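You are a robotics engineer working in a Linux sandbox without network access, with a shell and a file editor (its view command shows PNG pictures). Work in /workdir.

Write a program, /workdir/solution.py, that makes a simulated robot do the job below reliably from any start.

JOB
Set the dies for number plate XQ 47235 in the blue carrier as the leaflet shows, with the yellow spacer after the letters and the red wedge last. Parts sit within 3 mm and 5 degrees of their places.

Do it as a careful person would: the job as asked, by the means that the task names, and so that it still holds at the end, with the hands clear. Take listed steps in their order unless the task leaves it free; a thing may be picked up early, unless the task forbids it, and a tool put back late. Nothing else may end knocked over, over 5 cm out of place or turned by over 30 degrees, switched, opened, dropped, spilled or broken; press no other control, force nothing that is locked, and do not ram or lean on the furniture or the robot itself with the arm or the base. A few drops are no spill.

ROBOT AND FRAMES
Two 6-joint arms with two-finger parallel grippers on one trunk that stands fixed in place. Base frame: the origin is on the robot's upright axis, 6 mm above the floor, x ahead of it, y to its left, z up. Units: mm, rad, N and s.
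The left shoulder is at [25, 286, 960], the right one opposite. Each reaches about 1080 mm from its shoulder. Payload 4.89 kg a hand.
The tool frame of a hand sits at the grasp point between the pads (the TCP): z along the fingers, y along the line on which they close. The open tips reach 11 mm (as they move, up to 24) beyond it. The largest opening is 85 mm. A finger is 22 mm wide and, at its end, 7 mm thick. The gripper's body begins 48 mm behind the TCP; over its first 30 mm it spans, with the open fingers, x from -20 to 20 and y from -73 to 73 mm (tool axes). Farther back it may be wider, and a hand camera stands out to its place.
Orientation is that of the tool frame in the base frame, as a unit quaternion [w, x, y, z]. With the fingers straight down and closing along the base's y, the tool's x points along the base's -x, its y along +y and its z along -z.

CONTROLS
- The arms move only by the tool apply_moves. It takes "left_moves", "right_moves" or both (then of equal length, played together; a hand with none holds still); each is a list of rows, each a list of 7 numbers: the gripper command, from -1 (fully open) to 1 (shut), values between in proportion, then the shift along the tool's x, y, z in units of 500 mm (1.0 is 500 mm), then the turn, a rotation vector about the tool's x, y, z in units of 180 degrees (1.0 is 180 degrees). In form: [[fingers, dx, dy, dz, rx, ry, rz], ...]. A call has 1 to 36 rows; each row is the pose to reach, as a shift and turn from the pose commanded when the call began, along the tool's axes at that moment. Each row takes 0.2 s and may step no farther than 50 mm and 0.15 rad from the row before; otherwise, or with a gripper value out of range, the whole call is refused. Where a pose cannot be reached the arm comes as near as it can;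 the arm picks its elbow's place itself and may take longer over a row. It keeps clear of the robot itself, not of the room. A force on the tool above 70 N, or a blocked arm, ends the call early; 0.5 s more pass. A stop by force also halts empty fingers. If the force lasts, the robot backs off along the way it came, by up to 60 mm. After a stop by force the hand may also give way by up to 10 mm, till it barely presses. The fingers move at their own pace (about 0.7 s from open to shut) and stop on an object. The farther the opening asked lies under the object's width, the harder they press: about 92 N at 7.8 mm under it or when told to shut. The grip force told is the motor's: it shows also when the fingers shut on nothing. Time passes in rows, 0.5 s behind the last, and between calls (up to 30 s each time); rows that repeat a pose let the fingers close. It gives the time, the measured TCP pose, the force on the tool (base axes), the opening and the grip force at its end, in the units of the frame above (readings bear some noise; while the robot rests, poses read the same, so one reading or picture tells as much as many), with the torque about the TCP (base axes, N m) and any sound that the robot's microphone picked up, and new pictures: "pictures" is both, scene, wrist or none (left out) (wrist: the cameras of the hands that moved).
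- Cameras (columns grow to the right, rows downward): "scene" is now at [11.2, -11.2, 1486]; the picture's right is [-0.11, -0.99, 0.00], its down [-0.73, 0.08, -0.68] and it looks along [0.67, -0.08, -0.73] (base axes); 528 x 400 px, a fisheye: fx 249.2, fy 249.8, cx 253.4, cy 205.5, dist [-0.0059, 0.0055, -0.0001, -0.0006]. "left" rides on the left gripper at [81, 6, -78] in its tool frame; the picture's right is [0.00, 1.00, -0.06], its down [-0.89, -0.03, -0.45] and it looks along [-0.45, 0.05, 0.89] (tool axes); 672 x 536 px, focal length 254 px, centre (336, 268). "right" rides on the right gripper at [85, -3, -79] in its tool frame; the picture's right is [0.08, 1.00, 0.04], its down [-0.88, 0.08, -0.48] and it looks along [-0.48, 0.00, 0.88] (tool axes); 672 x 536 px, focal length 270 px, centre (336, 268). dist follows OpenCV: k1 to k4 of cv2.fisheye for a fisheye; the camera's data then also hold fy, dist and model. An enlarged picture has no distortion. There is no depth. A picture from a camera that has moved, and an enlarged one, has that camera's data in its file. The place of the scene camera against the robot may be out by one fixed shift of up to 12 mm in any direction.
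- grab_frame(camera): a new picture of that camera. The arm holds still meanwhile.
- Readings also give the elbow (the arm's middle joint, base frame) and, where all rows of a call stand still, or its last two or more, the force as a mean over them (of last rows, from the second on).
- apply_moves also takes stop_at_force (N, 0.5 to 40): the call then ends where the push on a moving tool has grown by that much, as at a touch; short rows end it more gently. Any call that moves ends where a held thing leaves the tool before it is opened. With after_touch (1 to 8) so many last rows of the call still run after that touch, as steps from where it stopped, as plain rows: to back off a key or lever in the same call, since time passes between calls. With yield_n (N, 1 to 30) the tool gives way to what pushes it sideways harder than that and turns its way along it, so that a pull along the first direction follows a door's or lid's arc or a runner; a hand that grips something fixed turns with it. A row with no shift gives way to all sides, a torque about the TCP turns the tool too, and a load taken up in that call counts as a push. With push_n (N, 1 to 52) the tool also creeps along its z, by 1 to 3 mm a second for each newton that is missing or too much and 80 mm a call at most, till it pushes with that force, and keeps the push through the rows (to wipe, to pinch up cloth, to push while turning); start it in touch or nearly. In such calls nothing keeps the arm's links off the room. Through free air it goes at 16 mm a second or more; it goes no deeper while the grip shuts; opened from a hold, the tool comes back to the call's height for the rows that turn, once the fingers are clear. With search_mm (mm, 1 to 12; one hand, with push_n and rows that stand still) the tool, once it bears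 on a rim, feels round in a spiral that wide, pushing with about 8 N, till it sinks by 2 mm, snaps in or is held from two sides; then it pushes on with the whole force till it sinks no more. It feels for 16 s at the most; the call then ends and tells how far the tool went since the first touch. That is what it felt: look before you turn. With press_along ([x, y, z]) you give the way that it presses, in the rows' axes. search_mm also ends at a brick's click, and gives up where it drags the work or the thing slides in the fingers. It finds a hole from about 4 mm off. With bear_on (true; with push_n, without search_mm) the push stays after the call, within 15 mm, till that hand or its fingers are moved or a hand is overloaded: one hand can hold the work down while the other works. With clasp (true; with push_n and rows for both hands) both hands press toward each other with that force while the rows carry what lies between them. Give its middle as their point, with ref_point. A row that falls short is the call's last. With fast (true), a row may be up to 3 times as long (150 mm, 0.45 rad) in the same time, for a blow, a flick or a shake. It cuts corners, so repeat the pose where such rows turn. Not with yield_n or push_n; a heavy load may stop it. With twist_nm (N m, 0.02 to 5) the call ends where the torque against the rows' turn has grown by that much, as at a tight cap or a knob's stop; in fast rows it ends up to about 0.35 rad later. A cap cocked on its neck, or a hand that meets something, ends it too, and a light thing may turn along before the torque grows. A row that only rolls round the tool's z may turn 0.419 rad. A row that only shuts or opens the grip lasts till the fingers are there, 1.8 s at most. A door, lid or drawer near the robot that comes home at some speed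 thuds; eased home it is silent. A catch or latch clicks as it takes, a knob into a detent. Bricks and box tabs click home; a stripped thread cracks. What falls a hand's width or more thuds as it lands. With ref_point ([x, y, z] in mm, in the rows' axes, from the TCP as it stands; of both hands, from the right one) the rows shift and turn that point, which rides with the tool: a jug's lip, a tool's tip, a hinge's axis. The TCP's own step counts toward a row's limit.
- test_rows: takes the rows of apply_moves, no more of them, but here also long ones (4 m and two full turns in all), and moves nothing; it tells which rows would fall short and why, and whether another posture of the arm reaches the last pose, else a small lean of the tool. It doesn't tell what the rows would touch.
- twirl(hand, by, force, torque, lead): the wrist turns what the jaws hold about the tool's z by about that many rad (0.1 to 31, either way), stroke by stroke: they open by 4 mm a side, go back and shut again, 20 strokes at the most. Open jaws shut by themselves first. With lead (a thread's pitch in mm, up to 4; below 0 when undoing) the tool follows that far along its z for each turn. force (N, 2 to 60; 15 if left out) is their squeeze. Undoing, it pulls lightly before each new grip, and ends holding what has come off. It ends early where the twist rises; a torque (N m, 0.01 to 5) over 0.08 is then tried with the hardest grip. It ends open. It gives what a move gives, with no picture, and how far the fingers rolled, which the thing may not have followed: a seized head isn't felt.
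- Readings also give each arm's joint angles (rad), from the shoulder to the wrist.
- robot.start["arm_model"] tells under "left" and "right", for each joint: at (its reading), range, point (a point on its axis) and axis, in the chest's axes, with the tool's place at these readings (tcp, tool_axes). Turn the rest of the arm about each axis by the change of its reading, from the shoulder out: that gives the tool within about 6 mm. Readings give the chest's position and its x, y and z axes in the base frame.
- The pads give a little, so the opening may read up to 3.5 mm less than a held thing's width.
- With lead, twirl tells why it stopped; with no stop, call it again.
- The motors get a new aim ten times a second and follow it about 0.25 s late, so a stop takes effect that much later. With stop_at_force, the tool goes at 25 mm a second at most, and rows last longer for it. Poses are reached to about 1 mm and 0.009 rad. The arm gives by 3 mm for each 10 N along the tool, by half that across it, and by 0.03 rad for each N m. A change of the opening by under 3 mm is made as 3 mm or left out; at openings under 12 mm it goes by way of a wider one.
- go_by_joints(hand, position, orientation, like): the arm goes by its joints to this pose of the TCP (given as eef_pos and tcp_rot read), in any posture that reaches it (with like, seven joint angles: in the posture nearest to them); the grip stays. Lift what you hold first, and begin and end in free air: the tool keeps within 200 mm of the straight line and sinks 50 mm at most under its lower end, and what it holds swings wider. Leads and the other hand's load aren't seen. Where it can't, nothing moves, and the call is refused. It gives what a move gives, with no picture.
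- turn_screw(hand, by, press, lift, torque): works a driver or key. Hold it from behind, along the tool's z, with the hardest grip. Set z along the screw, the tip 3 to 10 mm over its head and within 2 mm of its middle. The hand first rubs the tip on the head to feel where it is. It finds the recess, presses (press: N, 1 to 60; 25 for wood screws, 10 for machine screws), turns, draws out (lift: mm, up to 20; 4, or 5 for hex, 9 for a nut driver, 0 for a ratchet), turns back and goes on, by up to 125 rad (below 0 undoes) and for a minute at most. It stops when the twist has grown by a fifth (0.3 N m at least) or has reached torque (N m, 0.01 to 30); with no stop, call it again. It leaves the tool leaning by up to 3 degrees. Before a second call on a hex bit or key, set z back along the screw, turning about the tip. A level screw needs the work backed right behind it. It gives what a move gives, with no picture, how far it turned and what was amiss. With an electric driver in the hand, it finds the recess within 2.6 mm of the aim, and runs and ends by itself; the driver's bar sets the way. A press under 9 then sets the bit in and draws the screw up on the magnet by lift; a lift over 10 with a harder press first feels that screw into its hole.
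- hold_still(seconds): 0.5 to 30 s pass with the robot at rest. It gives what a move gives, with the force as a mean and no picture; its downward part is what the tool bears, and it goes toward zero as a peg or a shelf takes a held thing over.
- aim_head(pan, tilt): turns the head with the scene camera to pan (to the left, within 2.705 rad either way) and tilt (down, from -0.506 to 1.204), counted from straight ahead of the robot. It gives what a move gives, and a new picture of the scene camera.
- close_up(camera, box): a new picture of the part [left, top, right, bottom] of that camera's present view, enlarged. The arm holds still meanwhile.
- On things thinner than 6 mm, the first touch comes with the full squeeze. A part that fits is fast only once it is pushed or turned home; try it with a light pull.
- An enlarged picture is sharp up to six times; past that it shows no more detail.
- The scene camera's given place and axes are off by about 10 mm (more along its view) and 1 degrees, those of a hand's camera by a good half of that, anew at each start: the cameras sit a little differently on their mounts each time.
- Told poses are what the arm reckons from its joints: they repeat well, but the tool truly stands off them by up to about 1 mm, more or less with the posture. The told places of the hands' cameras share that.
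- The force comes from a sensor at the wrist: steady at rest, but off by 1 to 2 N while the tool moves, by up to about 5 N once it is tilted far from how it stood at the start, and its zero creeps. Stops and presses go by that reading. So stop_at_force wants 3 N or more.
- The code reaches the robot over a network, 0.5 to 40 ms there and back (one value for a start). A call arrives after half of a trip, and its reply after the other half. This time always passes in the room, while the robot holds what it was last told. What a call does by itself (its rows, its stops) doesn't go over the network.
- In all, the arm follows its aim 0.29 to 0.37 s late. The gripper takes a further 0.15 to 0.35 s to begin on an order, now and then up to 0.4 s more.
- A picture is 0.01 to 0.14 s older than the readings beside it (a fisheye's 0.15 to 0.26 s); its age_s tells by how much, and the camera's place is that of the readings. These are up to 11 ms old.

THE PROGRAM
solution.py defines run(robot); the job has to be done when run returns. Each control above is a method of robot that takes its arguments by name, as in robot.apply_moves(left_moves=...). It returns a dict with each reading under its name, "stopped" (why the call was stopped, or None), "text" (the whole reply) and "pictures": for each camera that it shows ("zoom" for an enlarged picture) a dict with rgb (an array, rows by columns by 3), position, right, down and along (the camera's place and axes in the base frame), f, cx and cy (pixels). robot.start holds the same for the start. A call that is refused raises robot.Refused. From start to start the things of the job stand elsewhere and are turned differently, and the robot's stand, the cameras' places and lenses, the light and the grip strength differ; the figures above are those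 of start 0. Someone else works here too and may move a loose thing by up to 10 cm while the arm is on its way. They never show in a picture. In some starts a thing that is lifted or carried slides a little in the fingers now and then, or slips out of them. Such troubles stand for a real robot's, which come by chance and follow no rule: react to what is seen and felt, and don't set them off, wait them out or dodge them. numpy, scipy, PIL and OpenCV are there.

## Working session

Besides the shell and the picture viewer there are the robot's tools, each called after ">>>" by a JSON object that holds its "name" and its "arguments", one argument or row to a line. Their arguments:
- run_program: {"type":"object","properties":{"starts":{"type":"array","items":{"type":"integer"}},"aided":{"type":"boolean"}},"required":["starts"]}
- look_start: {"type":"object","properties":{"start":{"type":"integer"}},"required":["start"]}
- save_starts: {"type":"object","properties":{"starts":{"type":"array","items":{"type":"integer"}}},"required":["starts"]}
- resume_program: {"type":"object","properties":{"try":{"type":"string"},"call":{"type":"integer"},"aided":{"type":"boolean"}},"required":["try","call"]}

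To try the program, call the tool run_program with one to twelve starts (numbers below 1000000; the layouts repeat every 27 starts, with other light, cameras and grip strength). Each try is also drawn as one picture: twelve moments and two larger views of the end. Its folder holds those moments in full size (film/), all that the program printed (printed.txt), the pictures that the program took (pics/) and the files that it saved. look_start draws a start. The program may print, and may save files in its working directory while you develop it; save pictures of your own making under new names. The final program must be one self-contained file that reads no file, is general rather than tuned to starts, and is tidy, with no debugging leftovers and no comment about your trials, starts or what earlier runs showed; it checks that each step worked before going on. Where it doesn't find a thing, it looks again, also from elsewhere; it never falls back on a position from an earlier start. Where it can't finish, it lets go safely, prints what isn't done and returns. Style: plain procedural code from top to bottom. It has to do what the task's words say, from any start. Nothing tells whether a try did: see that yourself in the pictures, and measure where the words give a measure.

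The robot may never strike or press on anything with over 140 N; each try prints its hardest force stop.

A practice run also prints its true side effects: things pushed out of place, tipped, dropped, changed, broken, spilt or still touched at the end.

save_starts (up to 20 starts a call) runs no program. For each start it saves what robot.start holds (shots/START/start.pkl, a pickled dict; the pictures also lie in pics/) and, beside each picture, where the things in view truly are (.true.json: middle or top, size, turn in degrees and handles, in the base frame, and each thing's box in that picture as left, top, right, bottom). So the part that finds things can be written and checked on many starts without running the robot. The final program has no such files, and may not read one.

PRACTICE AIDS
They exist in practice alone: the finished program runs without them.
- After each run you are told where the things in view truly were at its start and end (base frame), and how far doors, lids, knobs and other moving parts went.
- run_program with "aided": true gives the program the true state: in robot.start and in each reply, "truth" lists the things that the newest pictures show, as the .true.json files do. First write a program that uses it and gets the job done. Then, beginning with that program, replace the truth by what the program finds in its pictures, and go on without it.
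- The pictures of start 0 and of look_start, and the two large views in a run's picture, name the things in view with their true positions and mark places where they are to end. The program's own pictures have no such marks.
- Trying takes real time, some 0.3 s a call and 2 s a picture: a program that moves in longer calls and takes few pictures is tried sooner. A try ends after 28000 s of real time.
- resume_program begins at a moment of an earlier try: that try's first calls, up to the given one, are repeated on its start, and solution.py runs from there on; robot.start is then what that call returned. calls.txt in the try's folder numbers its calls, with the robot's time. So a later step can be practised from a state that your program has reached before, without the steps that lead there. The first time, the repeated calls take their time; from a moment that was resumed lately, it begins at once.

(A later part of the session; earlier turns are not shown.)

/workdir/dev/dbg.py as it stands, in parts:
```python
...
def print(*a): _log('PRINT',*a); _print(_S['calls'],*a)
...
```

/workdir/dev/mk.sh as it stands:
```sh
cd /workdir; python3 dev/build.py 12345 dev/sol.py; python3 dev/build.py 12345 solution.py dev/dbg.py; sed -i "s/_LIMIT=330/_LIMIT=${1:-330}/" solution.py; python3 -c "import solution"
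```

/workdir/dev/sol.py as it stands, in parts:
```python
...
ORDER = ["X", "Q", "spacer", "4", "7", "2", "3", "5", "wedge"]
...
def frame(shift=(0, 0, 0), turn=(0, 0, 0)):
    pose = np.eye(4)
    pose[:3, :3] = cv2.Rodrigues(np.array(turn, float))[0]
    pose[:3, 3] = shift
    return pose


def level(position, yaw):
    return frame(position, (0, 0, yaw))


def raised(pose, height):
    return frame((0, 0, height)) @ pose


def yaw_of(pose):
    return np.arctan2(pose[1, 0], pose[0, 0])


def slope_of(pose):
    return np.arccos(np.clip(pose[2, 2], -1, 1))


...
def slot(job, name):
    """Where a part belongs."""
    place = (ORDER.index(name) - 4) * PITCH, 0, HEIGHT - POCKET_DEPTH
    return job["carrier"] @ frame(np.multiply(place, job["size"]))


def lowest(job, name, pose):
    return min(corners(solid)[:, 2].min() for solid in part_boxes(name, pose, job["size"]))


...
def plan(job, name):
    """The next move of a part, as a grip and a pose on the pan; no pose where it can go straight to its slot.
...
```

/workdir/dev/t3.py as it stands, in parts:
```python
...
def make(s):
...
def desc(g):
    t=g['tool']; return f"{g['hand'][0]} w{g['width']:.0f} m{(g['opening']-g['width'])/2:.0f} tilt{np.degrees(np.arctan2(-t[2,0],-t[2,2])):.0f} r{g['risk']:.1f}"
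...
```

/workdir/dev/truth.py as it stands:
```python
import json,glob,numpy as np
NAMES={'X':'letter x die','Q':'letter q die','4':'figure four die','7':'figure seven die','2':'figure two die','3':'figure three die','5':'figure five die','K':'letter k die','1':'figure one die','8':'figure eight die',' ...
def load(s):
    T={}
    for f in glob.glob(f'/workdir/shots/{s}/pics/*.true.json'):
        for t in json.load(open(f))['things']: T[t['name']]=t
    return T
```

```bash
cd /workdir && cat dev/p2.py
```

```text
# ---------------------------------------------------------------- pictures

def camera_pose(picture):
    pose = frame(picture["position"])
    pose[:3, :3] = Rotation.from_matrix(np.column_stack([picture[k] for k in ("right", "down", "along")])).as_matrix()
    return pose


def make_view(picture, hand, bias):
    told = camera_pose(picture)
    return {"hand": hand, "told": told, "pose": told @ frame(bias[:3], bias[3:]), "f": picture["f"],
            "centre": np.array([picture["cx"], picture["cy"]]), "rgb": np.asarray(picture["rgb"], np.float32)}


def project(view, points):
    seen = local(view["pose"], points)
    return seen[..., :2] / np.maximum(seen[..., 2:], 1) * view["f"] + view["centre"]


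def in_picture(view, pixels):
    return ((pixels > 1) & (pixels < np.array(view["rgb"].shape[1::-1]) - 2)).all(-1)


def flatten(view, plane, half, grain):
    """The picture redrawn on a plane at grain mm a pixel (x to the right, y downward), and where it is valid."""
    x, y = np.meshgrid(*[np.arange(-round(h / grain), round(h / grain) + 1) * grain for h in half])
    pixels = project(view, placed(plane, np.dstack([x, y, 0 * x]))).astype(np.float32)
    shrink = grain * view["f"] / local(view["pose"], plane[:3, 3])[2]
    smooth = cv2.GaussianBlur(view["rgb"], (0, 0), max(0.4 * shrink, 0.3))
    return cv2.remap(smooth, pixels, None, cv2.INTER_LINEAR, borderMode=cv2.BORDER_REPLICATE), in_picture(view, pixels)


def flat_point(plane, image, pixel, grain):
    """Where a pixel (column, row) of a flattened picture lies."""
    return placed(plane, [*((np.array(pixel) - (np.array(image.shape[1::-1]) - 1) / 2) * grain), 0])


def drawn(polygons, shape, grain, yaw=0.0, shift=(0, 0)):
    """Polygons (mm) filled with 1 on a ground of 0, laid out like a flattened picture."""
    fine = np.zeros((shape[0] * 4, shape[1] * 4), np.uint8)
    turn, middle = level((0, 0, 0), yaw)[:2, :2], (np.array(fine.shape[::-1]) - 1) / 2
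    cv2.fillPoly(fine, [np.int32(np.round(((p @ turn.T + shift) / grain * 4 + middle) * 16)) for p in polygons], 255,
                 shift=4)
    return cv2.resize(fine, shape[1::-1], interpolation=cv2.INTER_AREA).astype(np.float32) / 255


def redness(rgb):
    red, green, blue = np.moveaxis(rgb, -1, 0)
    return np.clip((red - green - 1.5 * np.maximum(green - blue, 0)) / (red + 30), 0, 0.35)


def correlation(first, second):
    first, second = first - first.mean(), second - second.mean()
    return (first * second).sum() / np.sqrt((first ** 2).sum() * (second ** 2).sum() + 1e-9)


# ---------------------------------------------------------------- fitting a shape to a picture

def edges(name, eye):
    """A thing's edges as the eye sees them: points, normals, and +1 or -1 where it gets lighter or darker."""
    if name == "carrier":
        points, normals = along(rectangle(RIM), 2)
        wall = ((eye - points) * normals).sum(1) / eye[2] * POCKET_DEPTH
        distinct = (wall < 0.3) | (wall > 2.5)      # a wall that shows narrowly blurs with its top edge
        return points[distinct], normals[distinct], -np.ones(distinct.sum())
    if name in PLAIN:
        points, normals = along(rectangle(np.subtract(PLAIN[name][0], 0.2)), 1)
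        return points, normals, -np.ones(len(points))
    if name == "wedge":
        shadows = wedge_shadows(eye)
        points, normals = map(np.vstack, zip(*[along(shadow, 1) for shadow in shadows]))
        outer = np.array([all(cv2.pointPolygonTest(np.float32(shadow[:, :2]), tuple(beside[:2]), False) < 0
                              for shadow in shadows) for beside in points + 0.5 * normals])
        points[:, :2] += (eye[:2] - points[:, :2]) * points[:, 2:] / eye[2]
        return points[outer], normals[outer], -np.ones(outer.sum())
    points, normals = map(np.vstack, zip(*[along(loop, 1.2) for loop in outlines(name)]))
    if name != "spacer":
        points[((eye - points) * normals).sum(1) < 0, 2] = RELIEF
    face, outward = along(rectangle(FACE), 1.5)
    return np.vstack([points, face]), np.vstack([normals, outward]), np.r_[np.ones(len(points)), -np.ones(len(face))]


def trace(view, name, pose, size, span, boxes=()):
    """Look for each visible edge point within span mm of where the pose puts it."""
    eye = view["pose"][:3, 3]
    points, normals, polarity = edges(name, local(pose, eye) / size)
    world, outward = placed(pose, points * size), normals @ pose[:3, :3].T
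    pixels = project(view, world)
    tangent = project(view, world + np.cross(outward, pose[:3, 2])) - pixels
    across = tangent[:, ::-1] * (1, -1) / (np.linalg.norm(tangent, axis=1, keepdims=True) + 1e-9)
    across *= np.sign(((project(view, world + outward) - pixels) * across).sum(1, keepdims=True))
    zoom = view["f"] / np.maximum(local(view["pose"], world)[:, 2], 1)
    steps = np.linspace(-span, span, 41)
    rays = pixels[:, None] + (steps * zoom[:, None])[..., None] * across[:, None]
    visible = in_picture(view, rays).all(1) & ~hidden(world, eye, boxes)
    blur = max(1.5, 0.6 / np.median(zoom) / (steps[1] - steps[0]))
    red, green, blue = cv2.split(cv2.remap(view["rgb"], np.float32(rays), None, cv2.INTER_LINEAR))
    profiles = {"carrier": 1.5 * red - blue, "wedge": red - green}.get(name, green)
    contrast = gaussian_filter1d(profiles, blur, axis=1, order=1) * blur * 2.5 * polarity[:, None]
    peak = contrast[:, 1:-1].argmax(1) + 1
    before, best, after = (contrast[np.arange(len(peak)), peak + k] for k in (-1, 0, 1))
    found = visible & (best > 12) & (best >= np.maximum(before, after))
    where = steps[peak] + (steps[1] - steps[0]) * 0.5 * (before - after) / np.minimum(before - 2 * best + after, -1e-6)
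    return {"points": points[found], "pixels": (pixels + (where * zoom)[:, None] * across)[found],
            "across": (across / zoom[:, None])[found], "bloom": (polarity / zoom)[found], "visible": visible.sum()}


def misfit(view, match, pose, size):
    """How far (mm) each traced edge point lies from where the pose puts it."""
    return ((project(view, placed(pose, match["points"] * size)) - match["pixels"]) * match["across"]).sum(1)


def softened(misfits, scale):
    """Residuals whose squares grow only slowly beyond the scale, so that stray edges count for little."""
    return np.sign(misfits) * scale * np.sqrt(np.log1p((misfits / scale) ** 2))


def support(view, match, pose, size):
    """The share of the visible edge points that were found where the pose puts them."""
    tolerance = np.maximum(0.6 * np.linalg.norm(match["across"], axis=1), 0.45)
    return (np.abs(misfit(view, match, pose, size)) < tolerance).sum() / max(match["visible"], 1)


def fit(view, name, guess, size, slack, boxes=(), spans=(3, 1.5, 0.9)):
    """The pose near the guess that suits the picture best, and its support. Light may bloom over the edges."""
    def changed(values):
        return guess @ frame(*np.split(values[:6] * slack, 2))

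    def residuals(values, match, span):
        misfits = misfit(view, match, changed(values), size) + 0.2 * values[6] * match["bloom"]
        return np.r_[softened(misfits, span / 5), 0.3 * values]

    change = np.zeros(7)
    for span in spans:
        match = trace(view, name, changed(change), size, span, boxes)
        if len(match["points"]) < 25:
            return guess, 0.0
        change = least_squares(residuals, change, max_nfev=12, args=(match, span)).x
    return changed(change), support(view, match, changed(change), size)


def unshaded(image, valid):
    """The valid pixels, less the smooth fall of light across them."""
    y, x = np.array(np.nonzero(valid)) / len(valid)
    shading = np.column_stack([x ** 0, x, y, x * x, x * y, y * y])
    return image[valid] - shading @ np.linalg.lstsq(shading, image[valid], rcond=None)[0]


def likeness(view, name, pose, size):
    """The correlation of the picture with what the part would look like at this pose."""
    eye = local(pose, view["pose"][:3, 3])
    if name == "wedge":
        flat, valid = flatten(view, pose, (45, 55), 0.7)
        shape = np.maximum(*[drawn([shadow[:, :2] * size], valid.shape, 0.7) for shadow in wedge_shadows(eye / size)])
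        valid &= cv2.dilate(shape, np.ones((15, 15))) > 0
        return correlation(redness(flat)[valid], shape[valid]) if valid.sum() > 3000 else 0.0
    flat, valid = flatten(view, pose, np.multiply(FACE, size) - 1, 0.5)
    heights = [0] if name == "spacer" else [0, RELIEF * size / 2, RELIEF * size]
    marks = [loop * size for loop in outlines(name)]
    dark = np.max([drawn(marks, valid.shape, 0.5, shift=-eye[:2] / eye[2] * h) for h in heights], axis=0)
    seen, dark = (cv2.GaussianBlur(image, (0, 0), 1.2) for image in (flat[..., 1], dark))
    return correlation(unshaded(seen, valid), -unshaded(dark, valid)) if valid.mean() > 0.8 else 0.0


def best_fit(view, name, guesses, size, slack, boxes=()):
    """Fit a part from each guess until one is beyond doubt. Gives the best pose and its merit (1 at the most)."""
    best = (guesses[0], 0.0)
    for guess in guesses:
        pose, share = fit(view, name, guess, size, slack, boxes)
        merit = min(likeness(view, name, pose, size), share + 0.3)
        best = max(best, (pose, merit), key=lambda result: result[1])
        if merit > 0.85 and share > 0.8:
            break
    return best


# ---------------------------------------------------------------- finding things in a picture

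def spot_carrier(view, plane, half, yaws, scales, size):
    """Search a level plane for the white rim. Gives the pose at which a rim of this size would look like that."""
    grain = 2.0
    flat, valid = flatten(view, plane, half, grain)
    ridges = np.minimum(cv2.morphologyEx(flat[..., 0], cv2.MORPH_TOPHAT, np.ones((9, 9))), 70) * valid
    best = (-np.inf,)
    for yaw, scale in product(yaws, scales):
        reach = np.abs(rectangle(RIM) @ level((0, 0, 0), yaw)[:2, :2].T).max(0) * scale + 12
        shape = tuple(2 * np.int32(reach[::-1] / grain) + 1)
        ring = drawn([rectangle(RIM) * scale, rectangle(POCKET) * scale], shape, grain, yaw)
        pattern = cv2.GaussianBlur(ring, (0, 0), 0.7) - cv2.GaussianBlur(ring, (0, 0), 3.5)
        _, score, _, corner = cv2.minMaxLoc(cv2.matchTemplate(ridges, pattern / ring.sum(), cv2.TM_CCORR))
        if score > best[0]:
            best = (score, np.add(corner, np.array(shape[::-1]) // 2), yaw, scale)
    _, pixel, yaw, scale = best
    eye = view["pose"][:3, 3]
    return level(eye + (flat_point(plane, flat, pixel, grain) - eye) * size / scale, yaw_of(plane) + yaw)


def spot_signs(view, plane, half, size):
    """Search a level plane for dies and the spacer. Gives the likeliest places of each, as (name, guesses)."""
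    grain, shape = 1.3, (49, 49)
    flat, valid = flatten(view, plane, np.add(half, 32), grain)
    grey = cv2.GaussianBlur(flat[..., 1], (0, 0), 0.7) - 128
    marks = {name: [loop * size for loop in outlines(name)] for name in (*SIGNS, "spacer")}
    scores, turns = ({name: np.zeros(np.subtract(grey.shape, 48), np.float32) for name in marks} for _ in range(2))
    for yaw in np.radians(np.arange(0, 360, 8)):
        face = drawn([rectangle(FACE) * size * 0.92], shape, grain, yaw)
        total, squares = (cv2.matchTemplate(image, face, cv2.TM_CCORR) for image in (grey, grey ** 2))
        spread = np.sqrt(np.maximum(squares - total ** 2 / face.sum(), 0) + 30 * face.sum())
        for name, loops in marks.items():
            light = -cv2.GaussianBlur(drawn(loops, shape, grain, yaw), (0, 0), 0.9)
            light -= (light * face).sum() / face.sum()
            score = cv2.matchTemplate(grey, light * face / np.sqrt((light ** 2 * face).sum()), cv2.TM_CCORR) / spread
            turns[name][score > scores[name]] = yaw
            scores[name] = np.maximum(scores[name], score * valid[24:-24, 24:-24])
    spots = []
    for name, _ in product(marks, range(3)):
        _, score, _, pixel = cv2.minMaxLoc(scores[name])
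        cv2.circle(scores[name], pixel, int(20 / grain), 0, -1)
        if score > 0.45:
            yaw = yaw_of(plane) + turns[name][pixel[::-1]]
            spots.append((name, [level(flat_point(plane, scores[name], pixel, grain), yaw)]))
    return spots


def spot_wedge(view, plane, half, size):
    """Search a level plane for red patches of the wedge's size. Gives them as spot_signs does."""
    flat, valid = flatten(view, plane, np.add(half, 40), 1.0)
    red = redness(flat) * valid
    _, _, stats, middles = cv2.connectedComponentsWithStats(np.uint8(red > 0.2))
    spots = []
    for area, middle in zip(stats[1:, cv2.CC_STAT_AREA], middles[1:]):
        if 1000 < area < 6000:
            poses = [level(flat_point(plane, flat, middle, 1.0), yaw) for yaw in np.radians(np.arange(0, 180, 10))]
            spots.append(("wedge", sorted(poses, key=lambda pose: -likeness(view, "wedge", pose, size))[:4]))
    return spots


def fit_lying(view, name, guesses, size, boxes=()):
    """As best_fit, for a part that lies free: it is taken as level unless it clearly slopes."""
    pose, merit = best_fit(view, name, guesses, size, LOOSE, boxes)
    if merit > 0.6 and slope_of(pose) < np.linalg.norm(local(view["pose"], pose[:3, 3])) / 2300:
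        return best_fit(view, name, [level(pose[:3, 3], yaw_of(pose))], size, LEVEL, boxes)
    return pose, merit


def find_parts(view, plane, half, size):
    """The parts that lie face up, by name. Of two readings of one spot the better counts.

    The plane is that of the parts' tops in the pan. What seems to be sunk in the bench is nearer than it looks.
    """
    spots = spot_signs(view, plane, half, size) + spot_wedge(view, plane, half, size)
    fits = [(name, *fit_lying(view, name, guesses, size)) for name, guesses in spots]
    found = {}
    for name, pose, merit in sorted(fits, key=lambda result: -result[2]):
        alone = all(np.linalg.norm(other[:2, 3] - pose[:2, 3]) > 18 for other in found.values())
        height, ray = pose[2, 3] - plane[2, 3], view["pose"][:3, 3] - pose[:3, 3]
        if merit > 0.87 and alone and -35 < height < 50:
            found.setdefault(name, frame(ray / ray[2] * max(-PAN_FLOOR - height, 0)) @ pose)
    return found


# ---------------------------------------------------------------- finding a part that has tumbled

def edge_maps(view, layers, half, bins):
    """For each direction in which the picture may get darker: where on each layer it does so, at 2 mm a cell."""
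    maps = []
    for layer in layers:
        flat, valid = flatten(view, layer, (half, half), 1.0)
        grey = cv2.GaussianBlur(flat[..., 1], (0, 0), 0.7)
        strength, angle = cv2.cartToPolar(-cv2.Sobel(grey, -1, 1, 0), -cv2.Sobel(grey, -1, 0, 1))
        strength, angle = np.uint8(np.minimum(strength / 8, 15) * valid), np.int16(angle / (2 * np.pi) * bins)
        maps.append([cv2.dilate(strength * ((angle - k + 2) % bins < 4), np.ones((3, 3)))[::2, ::2]
                     for k in range(bins)])
    return np.stack(maps, axis=1)


def spot_faces(views, plane, size, boxes):
    """Search the free space over a plane for a light face that all views show. Gives (name, pose), the best first."""
    half, margin, bins, cell = 136, np.array([18, 18, 12]), 32, np.array([2.0, 2.0, 3.0])
    heights = np.arange(-50, 80, cell[2])
    maps = [edge_maps(view, [raised(plane, height) for height in heights], half, bins) for view in views]
    eyes = [local(plane, view["pose"][:3, 3]) for view in views]
    sides = np.arange(-half, half + 1, cell[0])[margin[0]:-margin[0]]
    middles = np.stack(np.meshgrid(heights[margin[2]:-margin[2]], sides, sides, indexing="ij")[::-1], axis=-1)
    free = np.all([(np.abs(local(np.linalg.inv(plane) @ pose, middles)) > reach + 6).any(-1)
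                   for pose, reach in boxes], axis=0)
    leans = [(x, y, 0) for x, y in product(np.arange(-3, 4) * 0.27, repeat=2) if np.hypot(x, y) < 0.87]
    spots = []
    for (name, (reach, _)), lean, yaw in product(PLAIN.items(), leans, np.arange(16) * np.pi / 16):
        face = frame(turn=lean) @ level((0, 0, reach[2] * size), yaw)
        outline = placed(face, np.c_[rectangle(reach) * size, np.zeros(4)])
        score = np.zeros(free.shape, np.uint16)
        for start, side in zip(outline, np.roll(outline, -1, axis=0) - outline):
            seen = [side - eye * side[2] / eye[2] for eye in eyes]
            evidence = sum(layers[round(np.arctan2(-x, y) / (2 * np.pi) * bins)] for layers, (x, y, _) in zip(maps, seen))
            for share in (0.12, 0.37, 0.63, 0.88):
                x, y, z = np.int32(np.round((start + side * share) / cell)) + margin
                score += evidence[z:z + len(free), y:y + len(sides), x:x + len(sides)]
        best = np.unravel_index((score * free).argmax(), free.shape)
        spots.append((int(score[best]), name, plane @ frame(middles[best]) @ face))
    return [spot[1:] for spot in sorted(spots, key=lambda spot: -spot[0])]


def fit_face(views, name, pose, size, boxes):
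    """The pose of a plain face that suits all views best, and the share of its edges that were found there."""
    def residuals(values, matches, span):
        trial = pose @ frame(values[:3], values[3:] / 20)
        misfits = [misfit(view, match, trial, size) for view, match in zip(views, matches)]
        return np.r_[softened(np.concatenate(misfits), span / 3), 0.1 * values]

    for span in (3.5, 2, 1.2):
        matches = [trace(view, name, pose, size, span, boxes) for view in views]
        change = least_squares(residuals, np.zeros(6), max_nfev=10, args=(matches, span)).x
        pose = pose @ frame(change[:3], change[3:] / 20)
    return pose, np.mean([len(match["points"]) for match in matches]) / len(edges(name, None)[0])


def plain(view, pose, half):
    """Whether a face shows no sign."""
    flat, valid = flatten(view, pose, np.subtract(half[:2], 2.5), 0.7)
    return valid.all() and unshaded(flat[..., 1], valid).std() < 0.06 * flat[..., 1].mean()


def find_tumbled_die(views, plane, size, boxes):
    """The pose of a die or spacer that lies anyhow among the boxes, but for the side that its sign is on; or None."""
    fits = [(name, *fit_face(views, name, face, size, boxes)) for name, face in spot_faces(views, plane, size, boxes)[:25]]
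    for name, face, share in sorted(fits, key=lambda result: -result[2]):
        reach, turn = PLAIN[name]
        if slope_of(face) < 0.1:
            face = level(face[:3, 3], yaw_of(face))
        pose = turned(face @ frame((0, 0, (HEIGHT / 2 - reach[2]) * size)), turn, size)
        if share > 0.72 and clearance(part_boxes("spacer", pose, size), boxes) > -8:
            return pose
    return None


def find_tumbled_wedge(views, plane, size):
    """The pose at which the wedge just fills its red patch in all views, or None."""
    normals, distances = [], []
    for view in views:
        flat, valid = flatten(view, plane, (150, 150), 0.5)
        patches = cv2.findContours(np.uint8((redness(flat) > 0.28) & valid), cv2.RETR_EXTERNAL, cv2.CHAIN_APPROX_SIMPLE)[0]
        patches = [patch for patch in patches if cv2.contourArea(patch) > 2000]
        if not patches:
            return None
        eye = view["pose"][:3, 3]
        hull = np.array([flat_point(plane, flat, pixel, 0.5) for pixel in max(patches, key=cv2.contourArea)[:, 0]])
        for angle in np.arange(36) * np.pi / 18:
            extreme = hull[(hull @ (np.cos(angle), np.sin(angle), 0)).argmax()]
            normal = np.cross((-np.sin(angle), np.cos(angle), 0), eye - extreme)
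            normals.append(normal / np.linalg.norm(normal))
            distances.append(normals[-1] @ eye)
    normals, points = np.array(normals), np.vstack(wedge_corners()) * size
    solver = np.linalg.pinv(normals)

    def gaps(pose):
        return distances - (normals @ placed(pose, points).T).max(1)

    def centred(turn):
        return np.r_[solver @ gaps(frame(turn=turn)), turn]

    def residuals(values):
        return softened(gaps(frame(values[:3], values[3:])), 1.0)

    guesses = sorted(map(centred, Rotation.random(3000, random_state=0).as_rotvec()),
                     key=lambda values: np.linalg.norm(residuals(values)))
    best = min((least_squares(residuals, guess, x_scale="jac") for guess in guesses[:20]), key=lambda result: result.cost)
    return frame(best.x[:3], best.x[3:]) if np.median(np.abs(best.fun)) < 0.7 else None
```

```bash
cd /workdir && cat dev/p3.py; cat dev/t3.py dev/t5.py dev/resume.py dev/drops.py; ls dev dev/data runs
```

```text
# ---------------------------------------------------------------- the arms

def tool_pose(job, hand):
    w, x, y, z = job["reading"][hand + "_tcp_rot"]
    return frame(job["reading"][hand + "_eef_pos"], Rotation.from_quat((x, y, z, w)).as_rotvec())


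def posture(job, hand, pose):
    """For a pose of the tool: the reach that the arm has to spare, the arm's heading and the wrist's roll."""
    fingers = pose[:3, 2]
    wrist = pose[:3, 3] - TOOL * fingers - job["shoulder"][hand]
    heading = np.arctan2(wrist[1], wrist[0]) + SIDE[hand] * np.arcsin(min(WRIST_OFFSET / np.hypot(*wrist[:2]), 1))
    across = np.array([-np.sin(heading), np.cos(heading), 0])
    link = np.cross(fingers, across)
    link /= np.linalg.norm(link)
    stretch = np.linalg.norm(np.cross(wrist - WRIST_LINK * link, across))
    return ARM - stretch, heading, np.arctan2(np.cross(pose[:3, 0], link) @ fingers, -link @ pose[:3, 0])


def reachable(job, hand, pose):
    spare, _, roll = posture(job, hand, pose)
    return 12 < spare < 550 and abs(roll) < MAX_ROLL


def posed(attitude):
    """The tool's pose for x, y, z, yaw, and the fingers' lean along the two yawed axes."""
    x, y, z, yaw, forward, sideways = attitude
    return level((x, y, z), yaw) @ frame(turn=(sideways, -forward, 0)) @ DOWN


def attitude_of(job, hand, pose):
    """The inverse of posed, with the yaw on the turn that the wrist can take."""
    x, y, z, w = Rotation.from_matrix((pose @ DOWN)[:3, :3]).as_quat()
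    _, heading, roll = posture(job, hand, pose)
    yaw = heading - roll + wrapped(2 * np.arctan2(z, w) - heading + roll)
    lean = offset(level(pose[:3, 3], yaw), pose @ DOWN)[1]
    return np.r_[pose[:3, 3], yaw, -lean[1], lean[0]]


def drawn_in(job, hand, pose, spare):
    """The pose, shifted towards the shoulder as far as it takes for the arm to have this much reach to spare."""
    for _ in range(2):
        left_over, heading, _ = posture(job, hand, pose)
        pose = frame(np.array([np.cos(heading), np.sin(heading), 0]) * min(left_over - spare, 0)) @ pose
    return pose


def path(job, hand, origin, goal, step):
    """Poses that lead the tool to the goal: straight, except where the arm would come near its full stretch."""
    start, end = (attitude_of(job, hand, pose) for pose in (origin, goal))
    first, last = (min(posture(job, hand, pose)[0], 20) for pose in (origin, goal))
    way = end - start
    count = int(np.ceil(max(np.linalg.norm(way[:3]) / step, (abs(way[3]) + np.linalg.norm(way[4:])) / 0.14, 1)))
    while True:
        poses = [drawn_in(job, hand, posed(start + way * share), first + (last - first) * share)
                 for share in np.linspace(0, 1, count + 1)]
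        if np.linalg.norm(np.diff(np.array(poses)[:, :3, 3], axis=0), axis=1).max() < 48:
            return poses[1:]
        count += 1


def play(job, hand, poses, **options):
    """One call of rows through the poses. Tells whether it ran to its end.

    Rows count from the commanded pose. The robot does not tell it, so it is kept in job["aim"].
    """
    fingers = float(np.clip(1 - 2 * job["opening"][hand] / MAX_OPENING, -1, 1))
    steps = [offset(job["aim"][hand], pose) for pose in poses]
    rows = [[fingers, *(shift / 500).tolist(), *(turn / np.pi).tolist()] for shift, turn in steps]
    job["reading"] = job["robot"].apply_moves(**{hand + "_moves": rows}, **options)
    job["aim"][hand] = tool_pose(job, hand) if job["reading"]["stopped"] else poses[-1]
    return not job["reading"]["stopped"]


def move(job, hand, goal, step=45.0):
    """Drive the tool to the goal through free air, where the measured pose can correct the kept aim."""
    for _ in range(6):
        poses = (path(job, hand, job["aim"][hand], goal, step) + [goal])[:20]
        if not play(job, hand, poses):
            raise Trouble(f"the {hand} hand did not get through: {job['reading']['stopped']}")
        shift, turn = offset(poses[-1], tool_pose(job, hand))
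        arrived = np.linalg.norm(shift) < 2.5 and np.linalg.norm(turn) < 0.025
        trust = 0.3 if arrived else 1.0
        job["aim"][hand] = poses[-1] @ frame(trust * shift, trust * turn)
        if arrived and poses[-1] is goal:
            return
    raise Trouble(f"the {hand} hand does not reach {np.round(goal[:3, 3])}")


def feel(job, hand, goal, force, step=2.5):
    """Drive the tool slowly to the goal, stopping at a touch. Gives the way that is left."""
    poses = path(job, hand, job["aim"][hand], goal, step)
    for first in range(0, len(poses), 30):
        if not play(job, hand, poses[first:first + 30], stop_at_force=force):
            break
    return np.linalg.norm(goal[:3, 3] - tool_pose(job, hand)[:3, 3])


def set_fingers(job, hand, opening):
    job["opening"][hand] = opening
    play(job, hand, [job["aim"][hand]] * 6)


def finger_reach(opening):
    """How far the finger tips reach beyond the TCP; they swing on links."""
    return np.sqrt(57 ** 2 - (opening / 2 - 6) ** 2) - 32.7


def hand_boxes(pose, opening):
    """The fingers, the gripper's body and, last, the camera."""
    tip, inner = finger_reach(opening), opening / 2
    boxes = []
    for half_width, thickness, low, high in ((FINGER_HALF_WIDTH, 7, 8, 0), (FINGER_HALF_WIDTH, 11, 18, 8),
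                                             (13.5, 17, 30, 18), (20, 32, 80, 30)):
        boxes += [box(pose @ frame((0, side * (inner + thickness / 2), 0)), (half_width, thickness / 2),
                      tip - low, tip - high) for side in (1, -1)]
    return boxes + [box(pose, (20, 45), -78, -48), box(pose, (40, 45), -280, -78),
                    box(pose @ frame((80, 0, 0)), (35, 35), -125, -60)]


def rise(job, hand, height):
    """Go straight up till the TCP is at least this high."""
    if job["aim"][hand][2, 3] < height - 3:
        move(job, hand, drawn_in(job, hand, raised(job["aim"][hand], height - job["aim"][hand][2, 3]), 12))


def park(job, hand):
    goal = posed((*(job["shoulder"][hand] + (450, 0, 90)), 0, 0, 0))
    if np.linalg.norm(goal[:3, 3] - job["aim"][hand][:3, 3]) > 10:
        rise(job, hand, job["carrier"][2, 3] + 70)
        move(job, hand, goal)


def take_turn(job, hand):
    """Clear the bench of the other hand, and bring this one above everything that lies there."""
    park(job, "right" if hand == "left" else "left")
    rise(job, hand, job["carrier"][2, 3] + 55)


# ---------------------------------------------------------------- looking

def look(job, hand, points):
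    """An enlarged picture by the hand's camera that takes in these points, with what the hand hides of it."""
    first = job["robot"].start["pictures"][hand]
    whole = make_view(first, hand, np.zeros(6))
    whole["pose"] = tool_pose(job, hand) @ job["mount"][hand] @ frame(*np.split(job["bias"][hand], 2))
    limits = np.array(first["rgb"].shape[1::-1])
    pixels = np.clip(project(whole, points), 0, limits)
    sides = limits * max((np.ptp(pixels, axis=0) / limits).max(), 1 / 6)
    corner = np.clip((pixels.min(0) + pixels.max(0) - sides) / 2, 0, limits - sides)
    reply = job["robot"].close_up(camera=hand, box=[int(v) for v in (*corner, *(corner + sides))])
    view = make_view(reply["pictures"]["zoom"], hand, job["bias"][hand])
    view["hand boxes"] = hand_boxes(tool_pose(job, hand), job["reading"][hand + "_gripper_width"])[:-1]
    return view


def viewpoint(job, hand, target, distance, yaw, lean):
    """A pose from which the camera sees the target past the fingers. The hand leans out as far as it has to."""
    outward = (target - job["shoulder"][hand])[:2]
    sight = job["mount"][hand][:3, 3] + distance * np.array([-np.sin(0.17), 0, np.cos(0.17)])
    for extra in np.arange(0, 0.9, 0.08):
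        forward, sideways = lean + extra * outward / np.linalg.norm(outward)
        pose = frame(target, (sideways, -forward, 0)) @ level((0, 0, 0), yaw) @ DOWN @ frame(-sight)
        if reachable(job, hand, pose) and clearance(hand_boxes(pose, MAX_OPENING), obstacles(job)) > 10:
            return pose
    raise Trouble(f"the {hand} hand cannot look at {np.round(target)}")


def look_at(job, hand, plane, half, distance, yaw=0.0, lean=(0.0, 0.0)):
    """Bring the camera over a rectangle of a level plane and take its picture."""
    take_turn(job, hand)
    move(job, hand, viewpoint(job, hand, plane[:3, 3], distance, yaw_of(plane) + np.pi / 2 + yaw, np.array(lean)))
    return look(job, hand, corners(box(plane, half, 0, 0)))


def nearer_hand(pose):
    return "left" if pose[1, 3] > 0 else "right"


def backdrop(job):
    """The space behind the pan, where the leaflet stands."""
    return box(job["pan"] @ frame((0, job["pan half"][1] + 245, 0)), (600, 200), 0, 300)


def obstacles(job, without=None):
    """Boxes for all that is known to lie on the bench."""
    size, carrier, half = job["size"], job["carrier"], job["pan half"]
    boxes = [backdrop(job), box(job["pan"], (900, 400), -50, -PAN_FLOOR), box(job["pan"], half, -PAN_FLOOR, 0),
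             *wall_boxes(job["pan"], half - 7, half, 0, PAN_RIM),
             box(carrier, np.multiply(PLATE, size), -CARRIER_HEIGHT * size, -POCKET_DEPTH * size),
             *wall_boxes(carrier, np.multiply(POCKET, size), np.multiply(RIM, size), -POCKET_DEPTH * size, 0)]
    return boxes + boxes_of_parts(job, without)


def boxes_of_parts(job, without=None):
    return [solid for name, pose in job["parts"].items() if name != without
            for solid in part_boxes(name, pose, job["size"])]


# ---------------------------------------------------------------- finding the carrier, the pan and the parts

def see_carrier(job, view, guess, reach, turn):
    """Find the rim within reach mm and turn rad of the guess. Gives its pose, or None."""
    size, boxes = job["size"], view["hand boxes"]
    spotted = spot_carrier(view, guess, np.add((175, 70), reach) + (0, 150 * np.sin(turn)),
                           np.arange(-turn, turn + 0.01, 0.03), size * np.arange(0.9, 1.11, 0.025), size)
    pose, share = fit(view, "carrier", spotted, size, (5, 5, 10, 0.005, 0.005, 0.1), boxes, (5, 3, 1.5))
    return pose if share > 0.4 else None


def search_carrier(job):
    """Look for the carrier from above, wherever it may stand."""
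    for aside in (0, 200, -200, 100, -100):
        plane = job["carrier"] @ frame((aside, 0, 0))
        hand = "left" if aside <= 0 else "right"
        pose = see_carrier(job, look_at(job, hand, plane, (380, 220), 400), plane, (220, 110), 0.6)
        if pose is not None:
            job["carrier"] = level(pose[:3, 3], yaw_of(pose))
            return
    raise Trouble("the carrier is not to be seen")


def true_cameras(job):
    """Solve for the carrier's pose, its size and the errors of the cameras' given places, from views all round.

    Tells whether the views agree.
    """
    views, matches = [], []
    for hand, (aside, distance, yaw, lean) in product(SIDE, (
            (0, 380, 0, (0, 0)), (0, 210, 1.5, (0, -0.55)), (-100, 170, 0, (0, 0)),
            (0, 210, 0, (0.55, 0)), (100, 170, 0, (0, 0)), (0, 210, -1.5, (0, 0.55)))):
        views.append(look_at(job, hand, job["carrier"] @ frame((aside, 0, 0)), (180, 60), distance, yaw, lean))
        pose = see_carrier(job, views[-1], job["carrier"], 30, 0.09)
        if pose is None:
            return False
        matches.append(trace(views[-1], "carrier", pose, job["size"], 1.5, views[-1]["hand boxes"]))

    def adopt(values):
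        job["carrier"], job["size"] = level(values[:3], values[3]), values[4]
        job["bias"] = dict(zip(SIDE, np.split(values[5:], 2)))
        for view in views:
            view["pose"] = view["told"] @ frame(*np.split(job["bias"][view["hand"]], 2))

    def residuals(values, scale):
        adopt(values)
        misfits = [misfit(view, match, job["carrier"], job["size"]) for view, match in zip(views, matches)]
        return np.r_[softened(np.concatenate(misfits), scale), values[5:] * np.repeat((0.1, 50, 0.1, 50), 3)]

    before = np.r_[job["carrier"][:3, 3], yaw_of(job["carrier"]), job["size"], job["bias"]["left"], job["bias"]["right"]]
    values = before
    for scale, span in ((5, None), (0.7, 2), (0.4, 1.2), (0.4, 1.2)):
        values = least_squares(residuals, values, x_scale="jac", max_nfev=25, args=(scale,)).x
        adopt(values)
        if span:
            matches = [trace(view, "carrier", job["carrier"], job["size"], span, view["hand boxes"]) for view in views]
    shares = [len(match["points"]) / max(match["visible"], 1) for match in matches]
    if min(shares) < 0.4 or np.mean(shares) < 0.75:
        adopt(before)
        return False
    return True


def measure_pan(job, views):
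    """The pan is the grey patch round the carrier on the wooden bench."""
    grain, half = 2.0, (560, 240)
    plane = job["carrier"] @ frame((0, 30, PAN_RIM / 2 - CARRIER_HEIGHT * job["size"]))
    warmth, count = 0, 0
    for view in views:
        flat, valid = flatten(view, plane, half, grain)
        valid &= flat.max(2) > 45
        warmth, count = warmth + valid * (flat[..., 0] - flat[..., 2]) / (flat.sum(2) + 30), count + valid
    warmth = warmth / np.maximum(count, 1)
    grey = np.uint8((count > 0) & (warmth < np.median(warmth[60:-60, 100:-100]) + 0.06))
    grey = cv2.morphologyEx(cv2.medianBlur(grey, 5), cv2.MORPH_OPEN, np.ones((15, 15)))
    labels = cv2.connectedComponents(grey)[1]
    patch = np.uint8(labels == np.bincount(labels[60:-60, 100:-100].ravel())[1:].argmax() + 1)
    cv2.fillPoly(patch, cv2.findContours(patch, cv2.RETR_EXTERNAL, cv2.CHAIN_APPROX_SIMPLE)[0], 1)
    patch = cv2.morphologyEx(patch, cv2.MORPH_OPEN, np.ones((45, 45)))
    middle, sides, angle = cv2.minAreaRect(cv2.findNonZero(patch))
    quarters = round(angle / 90)
    job["pan half"] = (np.roll(sides, quarters) + 1) * grain / 2
    job["pan"] = raised(level(flat_point(plane, patch, middle, grain),
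                              yaw_of(plane) + np.radians(angle - 90 * quarters)), -PAN_RIM / 2)


def part_plane(job, position):
    """The level plane of the tops of the parts in the pan, at this position."""
    height = job["carrier"][2, 3] + (HEIGHT - CARRIER_HEIGHT) * job["size"]
    return level((*position[:2], height), yaw_of(job["carrier"]))


def scan(job, position, half, distance, lean=(0.0, 0.0)):
    """Look at a patch of the bench and note the parts that lie face up in it."""
    plane = part_plane(job, position)
    view = look_at(job, nearer_hand(plane), plane, np.add(half, 20), distance, 0.0, lean)
    for name, pose in find_parts(view, plane, half, job["size"]).items():
        if name not in job["set"]:
            job["parts"][name] = pose
    return view


def survey(job):
    """True up both cameras, and find the carrier, the pan and the parts."""
    for _ in range(4):
        search_carrier(job)
        if true_cameras(job):
            break
    else:
        raise Trouble("the views of the carrier do not agree")
    views = [scan(job, placed(job["carrier"], (u, 35, 0)), (150, 185), 380) for u in (405, 135, -135, -405)]
    measure_pan(job, views)


def find_sign(job, name, pose):
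    """A tumbled die can fill its place in four ways. A look at its nearer broad face tells in which, if any."""
    size = job["size"]
    ways = sorted((turned(pose, turn, size) for turn in np.pi * np.eye(4, 3)), key=lambda way: way[:3, 2] @ (1, 0, -2))
    face, normal = ways[0], ways[0][:3, 2]
    view = look_at(job, nearer_hand(face), level(face[:3, 3], yaw_of(job["carrier"])), (50, 50), 230, 0.0,
                   -0.8 * normal[:2])
    scores = [max(likeness(view, name, way @ frame((x, y, 0)), size) for x, y in product((-1.2, 0, 1.2), repeat=2))
              for way in ways[:2]]
    well_lit = normal[2] > 0.7
    if max(scores) > (0.85 if well_lit else 0.45):
        return ways[np.argmax(scores)]
    return ways[2] if not well_lit or plain(view, face, np.multiply(FACE, size)) else None


def search_part(job, name, hints):
    """Look for a part near each hinted position, then all over the bench: from above first, then from aslant."""
    job["parts"].pop(name, None)
    patches = placed(job["pan"], list(product(range(-450, 451, 180), (-110, 90), (0,))))
    for position in [*hints, *sorted(patches, key=lambda patch: np.linalg.norm(patch - hints[0]))]:
        views = []
        for lean in ((0, 0), (0.55, 0), (0, 0.5), (0, -0.5)):
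            views.append(scan(job, position, (130, 130), 300, lean))
            if name in job["parts"]:
                return
        plane = part_plane(job, position)
        if name == "wedge":
            pose = find_tumbled_wedge(views, plane, job["size"])
        else:
            pose = find_tumbled_die(views, plane, job["size"], obstacles(job))
            pose = None if pose is None else find_sign(job, name, pose)
        if pose is not None:
            job["parts"][name] = pose
            return
    raise Trouble(f"{name} is not to be found")


import pickle,sys,time
sys.path.insert(0,'/workdir/dev')
from sol import *
from truth import *
np.set_printoptions(suppress=True,precision=0)
def make(s):
    class R: start=pickle.load(open(f'/workdir/shots/{s}/start.pkl','rb'))
    job=begin(R); T=load(s)
    if 'die carrier' not in T: return None
    c=T['die carrier']; job['size']=size=c['size'][0]/309
    job['carrier']=level((*c['centre'][:2],c['foot_top_z'][0]+CARRIER_HEIGHT*size),np.radians(c['yaw']))
    job['pan']=job['carrier']@frame((0,29,-CARRIER_HEIGHT*size)); job['pan half']=np.array(T['die pan']['size'][:2])/2 if 'die pan' in T else np.array([410,163.])
    for n,t in NAMES.items():
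        if t in T:
            z=job['pan'][2,3]-(5 if T[t]['foot_top_z'][0]<c['foot_top_z'][0]-2 else 0)
            job['parts'][n]=level((*T[t]['centre'][:2],z+HEIGHT*size),np.radians(T[t]['yaw']))
    for n,uv in (('8',(220,38)),('K',(-220,-42)),('1',(-220,39))):
        job['parts'].setdefault(n,job['pan']@frame((uv[0],uv[1]-29,HEIGHT*size)))
    return job
def desc(g):
    t=g['tool']; return f"{g['hand'][0]} w{g['width']:.0f} m{(g['opening']-g['width'])/2:.0f} tilt{np.degrees(np.arctan2(-t[2,0],-t[2,2])):.0f} r{g['risk']:.1f}"
if __name__=='__main__':
  for s in map(int,sys.argv[1:]):
    job=make(s)
    if job is None: print(s,'no carrier');continue
    out=[];t0=time.time()
    for n in ORDER:
        if n not in job['parts']: out.append(n+':?');continue
        try:
            g,rest=plan(job,n); d=n+':'+desc(g)
            if rest is not None:
                d+=f" from{local(job['carrier'],job['parts'][n][:3,3])} RELAY{local(job['carrier'],rest[:3,3])[:2]}"
                job['parts'][n]=rest; g,r2=plan(job,n); d+=' '+desc(g); assert r2 is None
            out.append(d)
        except Trouble as e: out.append(f'{n}: FAIL {job["parts"][n][:3,3]} {local(job["carrier"],job["parts"][n][:3,3])}')
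        job['parts'][n]=slot(job,n)
    print(s,job['carrier'][:3,3],'%.1fs'%(time.time()-t0)); print('   '+'\n   '.join(o for o in out if 'RELAY' in o or 'FAIL' in o)); print('  ',' | '.join(o for o in out if not('RELAY' in o or 'FAIL' in o)))
from replay import *
import pickle,time
for f in sorted(glob.glob('/workdir/dev/data/%s*.pkl'%sys.argv[1])):
    D=pickle.load(open(f,'rb')); job=D['job']; name=D['name']; t=D['truth']; job['parts'].pop(name,None); s=job['size']
    for v in D['views']: v['rgb']=np.float32(v['rgb'])
    plane=part_plane(job,D['pos']); boxes=obstacles(job); t0=time.time()
    print(f[-14:],name,t['centre'],t['yaw'],t['tilt'])
    if name=='wedge': p=find_tumbled_wedge(D['views'],plane,s); print('   ',p is not None and d(p@frame((0,0,-.9))),'%.1f s'%(time.time()-t0)); continue
    spots=spot_faces(D['views'],plane,s,boxes); t1=time.time(); seen=[]
    for k,(n,face) in enumerate(spots[:25]):
        p,sh=fit_face(D['views'],n,face,s,boxes); reach,turn=PLAIN[n]; pose=turned(p@frame((0,0,(HEIGHT/2-reach[2])*s)),turn,s)
        if any(np.linalg.norm(p[:3,3]-q)<2 for q in seen): continue
        seen.append(p[:3,3])
        if len(seen)<4 or sh>.7: print('   ',k,n,d(pose@frame((0,0,-9))),'%.2f'%sh,'clear %.1f'%clearance(part_boxes('spacer',pose,s),boxes),[int(plain(v,p,np.multiply(reach,s))) for v in D['views']])
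    print('    %.1f + %.1f s'%(t1-t0,time.time()-t1))
# ---- development only: helpers for resumed tries
def P(s):
    v=s.strip('<>').split(); return level([float(x) for x in v[:3]],np.radians(float(v[3][1:])))
def resumed(robot,run,start):
    first=_pickle.load(open(f'/workdir/shots/{start}/start.pkl','rb')); now=robot.start
    robot.start=first; job=begin(robot); job['reading']=now
    B=_pickle.load(open(f'/workdir/runs/{run:03d}_start{start}/cal.pkl','rb'))
    job['size'],job['carrier']=B['size'],B['carrier']
    for h in SIDE:
        job['bias'][h]=B[h]; job['aim'][h]=tool_pose(job,h); job['opening'][h]=min(now[h+'_gripper_width'],85)-(10 if now[h+'_finger_force']>20 else 0)
    return job
LEANS=((0,0),(0.55,0),(0,0.5),(0,-0.5))
def _views(job,name,rng,tag):
    job['robot'].grab_frame(camera='scene')
    t=_S['truth'][_NAMES[name]]; pos=np.array(t['centre'])+rng.uniform(-45,45,3)
    job['parts'].pop(name,None); views=[scan(job,pos,(130,130),300,lean) for lean in LEANS]
    t=_S['truth'][_NAMES[name]]
    for v in views: v['rgb']=np.uint8(v['rgb'])
    _pickle.dump({'views':views,'name':name,'truth':t,'pos':pos,'job':{k:v for k,v in job.items() if k not in('robot','reading')}},open(f'drop{tag}.pkl','wb'))
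    print(tag,name,t['centre'],t['yaw'],t['tilt'],_f(job['parts'].get(name)))
    if name not in job['parts']: job['parts'][name]=level(np.add(t['centre'],(0,0,9)),np.radians(t['yaw']))
def _drop(job,name,uv,yaw,tilt,height):
    for _ in range(3):
        direct=make_grips(job,(0,2),(0,),(15,),(6,))
        grip=usable(job,direct,job['parts'][name],obstacles(job,name)) or usable(job,make_grips(job,(0,2),(0,),(0,-10),(9,)),job['parts'][name],obstacles(job,name))
        spot=placed(job['carrier'],(*uv,height)); grip=[g for g in grip if g['hand']==nearer_hand(frame(spot))] or grip; grip=grip[0]
        if examine(job,name,grip): break
    pick(job,name,grip); h=grip['hand']; rise(job,h,spot[2]+60)
    goal=posed((*spot,np.radians(yaw),np.radians(tilt),0))
    move(job,h,drawn_in(job,h,raised(goal,60),20)); feel(job,h,drawn_in(job,h,goal,20),8,4); set_fingers(job,h,70); job['held']=None; rise(job,h,spot[2]+80)
def _run(robot):
    job=begin(robot); survey(job); rng=np.random.default_rng(1)
    for n in ('X','Q'):
        while n not in job['set']: advance(job,n)
    for k,(name,uv,yaw,tilt,height) in enumerate((('4',(60,-85),170,-55,25),('wedge',(-40,-90),200,-55,30),('7',(10,-45),160,-50,55),('2',(-95,-30),180,-10,50),('3',(90,10),140,-40,40),('spacer',(150,-60),190,-60,70),('5',(-170,-70),220,-60,70),('K',(-20,15),100,-20,40),('8',(230,-80),180,-62,90))):
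        try:
            _drop(job,name,uv,yaw,tilt,height); _views(job,name,rng,k)
        except Exception as e: print(name,repr(e))
dev:
ba0.py
ba1.py
ba2.py
ba3.py
build.py
data
dbg.py
drops.py
ed.py
glyphs.pkl
glyphs.py
glyphs2.pkl
lib0.py
mk.sh
mont.py
p1.py
p2.py
p3.py
p4.py
p5.py
poses0.pkl
refine_glyphs.py
replay.py
resume.py
signs.txt
sol.py
t1.py
t2.py
t3.py
t4.py
t5.py
truth.py
vis0.py
x0.npy

dev/data:
13_drop0.pkl
13_drop2.pkl
13_drop3.pkl
13_drop5.pkl
13_drop6.pkl

runs:
002_start0
003_start3
004_start0
005_start0
006_start0
007_start0
008_start0
009_start0
010_start0
011_start1
011_start3
012_start1
013_start2
013_start7
```

```bash
cd /workdir && bash dev/mk.sh 700 && cat > dev/t6.py <<'E'
from t3 import *
rng=np.random.default_rng(int(sys.argv[1]))
def dd(p): return '<%.0f %.0f %.0f y%.0f s%.0f>'%(*p[:3,3],np.degrees(yaw_of(p)),np.degrees(slope_of(p)))
for s in map(int,sys.argv[2:]):
    for kind,turn in (('side',(0,np.pi/2,0)),('back',(0,np.pi,0)),('end',(np.pi/2,0,0))):
        job=make(s)
        if job is None: continue
        k=rng.integers(0,9); n=ORDER[k]
        if n not in job['parts']: continue
        for m in ORDER[:k]: job['parts'][m]=slot(job,m)
        if n=='wedge' and kind=='back': turn=(0,np.radians(111),0)
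        p=level(job['parts'][n][:3,3],rng.uniform(-3.14,3.14))@frame(turn=turn)
        floor=lowest(job,n,job['parts'][n])
        job['parts'][n]=p=raised(p,floor-lowest(job,n,p))
        out=f'{s} {n} {kind} {dd(p)}'
        for _ in range(6):
            t0=time.time()
            try: g,rest=plan(job,n)
            except Trouble as e: out+=' FAIL %.1fs'%(time.time()-t0); break
            out+=f'\n      {desc(g)} {dd(rest) if rest is not None else "SLOT"} %.1fs'%(time.time()-t0)
            if rest is None: break
            job['parts'][n]=rest
        print(out,flush=True)
E
cd dev && timeout 550 python3 t6.py 0 0 1 2 3 5 7
```

```text
0 5 side <881 33 755 y-83 s90>
      r w53 m6 tilt-50 r-3.2 <694 -25 757 y7 s0> 0.3s
      l w53 m6 tilt-0 r-3.3 SLOT 0.1s
0 2 back <722 -382 737 y15 s180>
      r w31 m6 tilt-180 r-4.9 <687 35 742 y-173 s180> 0.6s
      l w53 m6 tilt-150 r-4.4 <696 36 755 y-173 s90> 0.7s
      l w53 m6 tilt-60 r-1.9 <687 35 757 y-173 s0> 0.4s
      l w53 m6 tilt-0 r-3.3 SLOT 0.1s
0 X end <713 -174 765 y113 s90>
      r w31 m6 tilt-60 r-1.9 <866 218 757 y97 s0> 0.4s
      l w53 m6 tilt-0 r-3.3 SLOT 0.0s
1 X side <794 -22 751 y149 s90>
      l w53 m6 tilt-50 r-3.2 <807 -15 754 y-6 s0> 0.3s
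      r w53 m6 tilt-8 r-2.7 SLOT 0.0s
1 7 back <972 -414 739 y-97 s180>
      r w53 m6 tilt-150 r-4.4 <783 -308 751 y-141 s90> 0.9s
      r w53 m6 tilt-60 r-2.0 <794 -134 754 y174 s0> 0.3s
      r w53 m6 tilt-0 r-3.3 SLOT 0.0s
1 2 end <876 -505 762 y16 s90>
      r w31 m7 tilt-60 r-1.9 <774 -333 754 y-141 s0> 0.4s
      r w53 m6 tilt-0 r-3.3 SLOT 0.0s
2 2 side <814 -511 750 y114 s90>
      r w53 m6 tilt-60 r-2.0 <734 -107 758 y-1 s0> 0.3s
      r w53 m6 tilt-0 r-3.3 SLOT 0.0s
2 wedge back <908 -191 754 y1 s111>
      r w53 m6 tilt-110 r-2.4 <771 -276 755 y-91 s90> 0.3s
      r w53 m6 tilt-60 r-2.0 <751 -267 758 y89 s0> 0.3s
      r w53 m6 tilt-0 r-3.3 SLOT 0.0s
2 4 end <811 282 766 y-168 s90>
      l w31 m7 tilt-50 r-3.2 <751 -267 758 y89 s0> 0.6s
      r w53 m6 tilt-0 r-3.3 SLOT 0.0s
3 5 side <746 590 748 y83 s90>
      l w55 m6 tilt-60 r-1.7 <785 48 756 y7 s0> 0.3s
      l w55 m6 tilt-0 r-3.3 SLOT 0.0s
3 5 back <746 590 735 y-49 s180>
      l w55 m6 tilt130 r-1.7 <780 168 753 y7 s90> 0.8s
      l w55 m6 tilt-60 r-1.7 <785 48 756 y7 s0> 0.3s
      l w55 m6 tilt-0 r-3.3 SLOT 0.0s
3 Q end <1031 -46 764 y15 s90> FAIL 0.5s
5 X side <918 -429 750 y-28 s90>
      r w52 m6 tilt90 r-2.8 <724 128 755 y4 s90> 0.4s
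      l w52 m6 tilt-60 r-2.0 <715 127 758 y4 s0> 0.3s
      l w52 m6 tilt-0 r-3.3 SLOT 0.0s
5 spacer back <919 -169 740 y10 s180>
      r w52 m6 tilt-150 r-4.5 <728 68 755 y4 s90> 0.4s
      l w52 m6 tilt-60 r-2.0 <719 68 758 y4 s0> 0.4s
      l w52 m6 tilt-0 r-3.3 SLOT 0.1s
5 X end <918 -429 761 y61 s90>
      r w31 m7 tilt130 r-3.3 <898 80 743 y-86 s180> 0.5s
      l w52 m6 tilt-150 r-3.2 <724 128 755 y4 s90> 0.5s
      l w52 m6 tilt-60 r-2.0 <715 127 758 y4 s0> 0.3s
      l w52 m6 tilt-0 r-3.3 SLOT 0.0s
7 Q side <755 438 763 y53 s90>
      l w55 m6 tilt-60 r-0.3 <675 186 766 y5 s0> 0.3s
      l w55 m6 tilt-0 r-3.3 SLOT 0.0s
7 spacer back <713 -220 747 y138 s180>
      r w55 m6 tilt-150 r-4.3 <688 147 763 y5 s90> 0.6s
      l w55 m6 tilt-60 r-1.6 <677 166 766 y5 s0> 0.4s
      l w55 m6 tilt-0 r-3.3 SLOT 0.1s
7 2 end <712 -375 770 y179 s90>
      r w33 m6 tilt-50 r-3.0 <865 82 766 y95 s0> 0.3s
      l w55 m6 tilt-0 r-3.3 SLOT 0.0s
```

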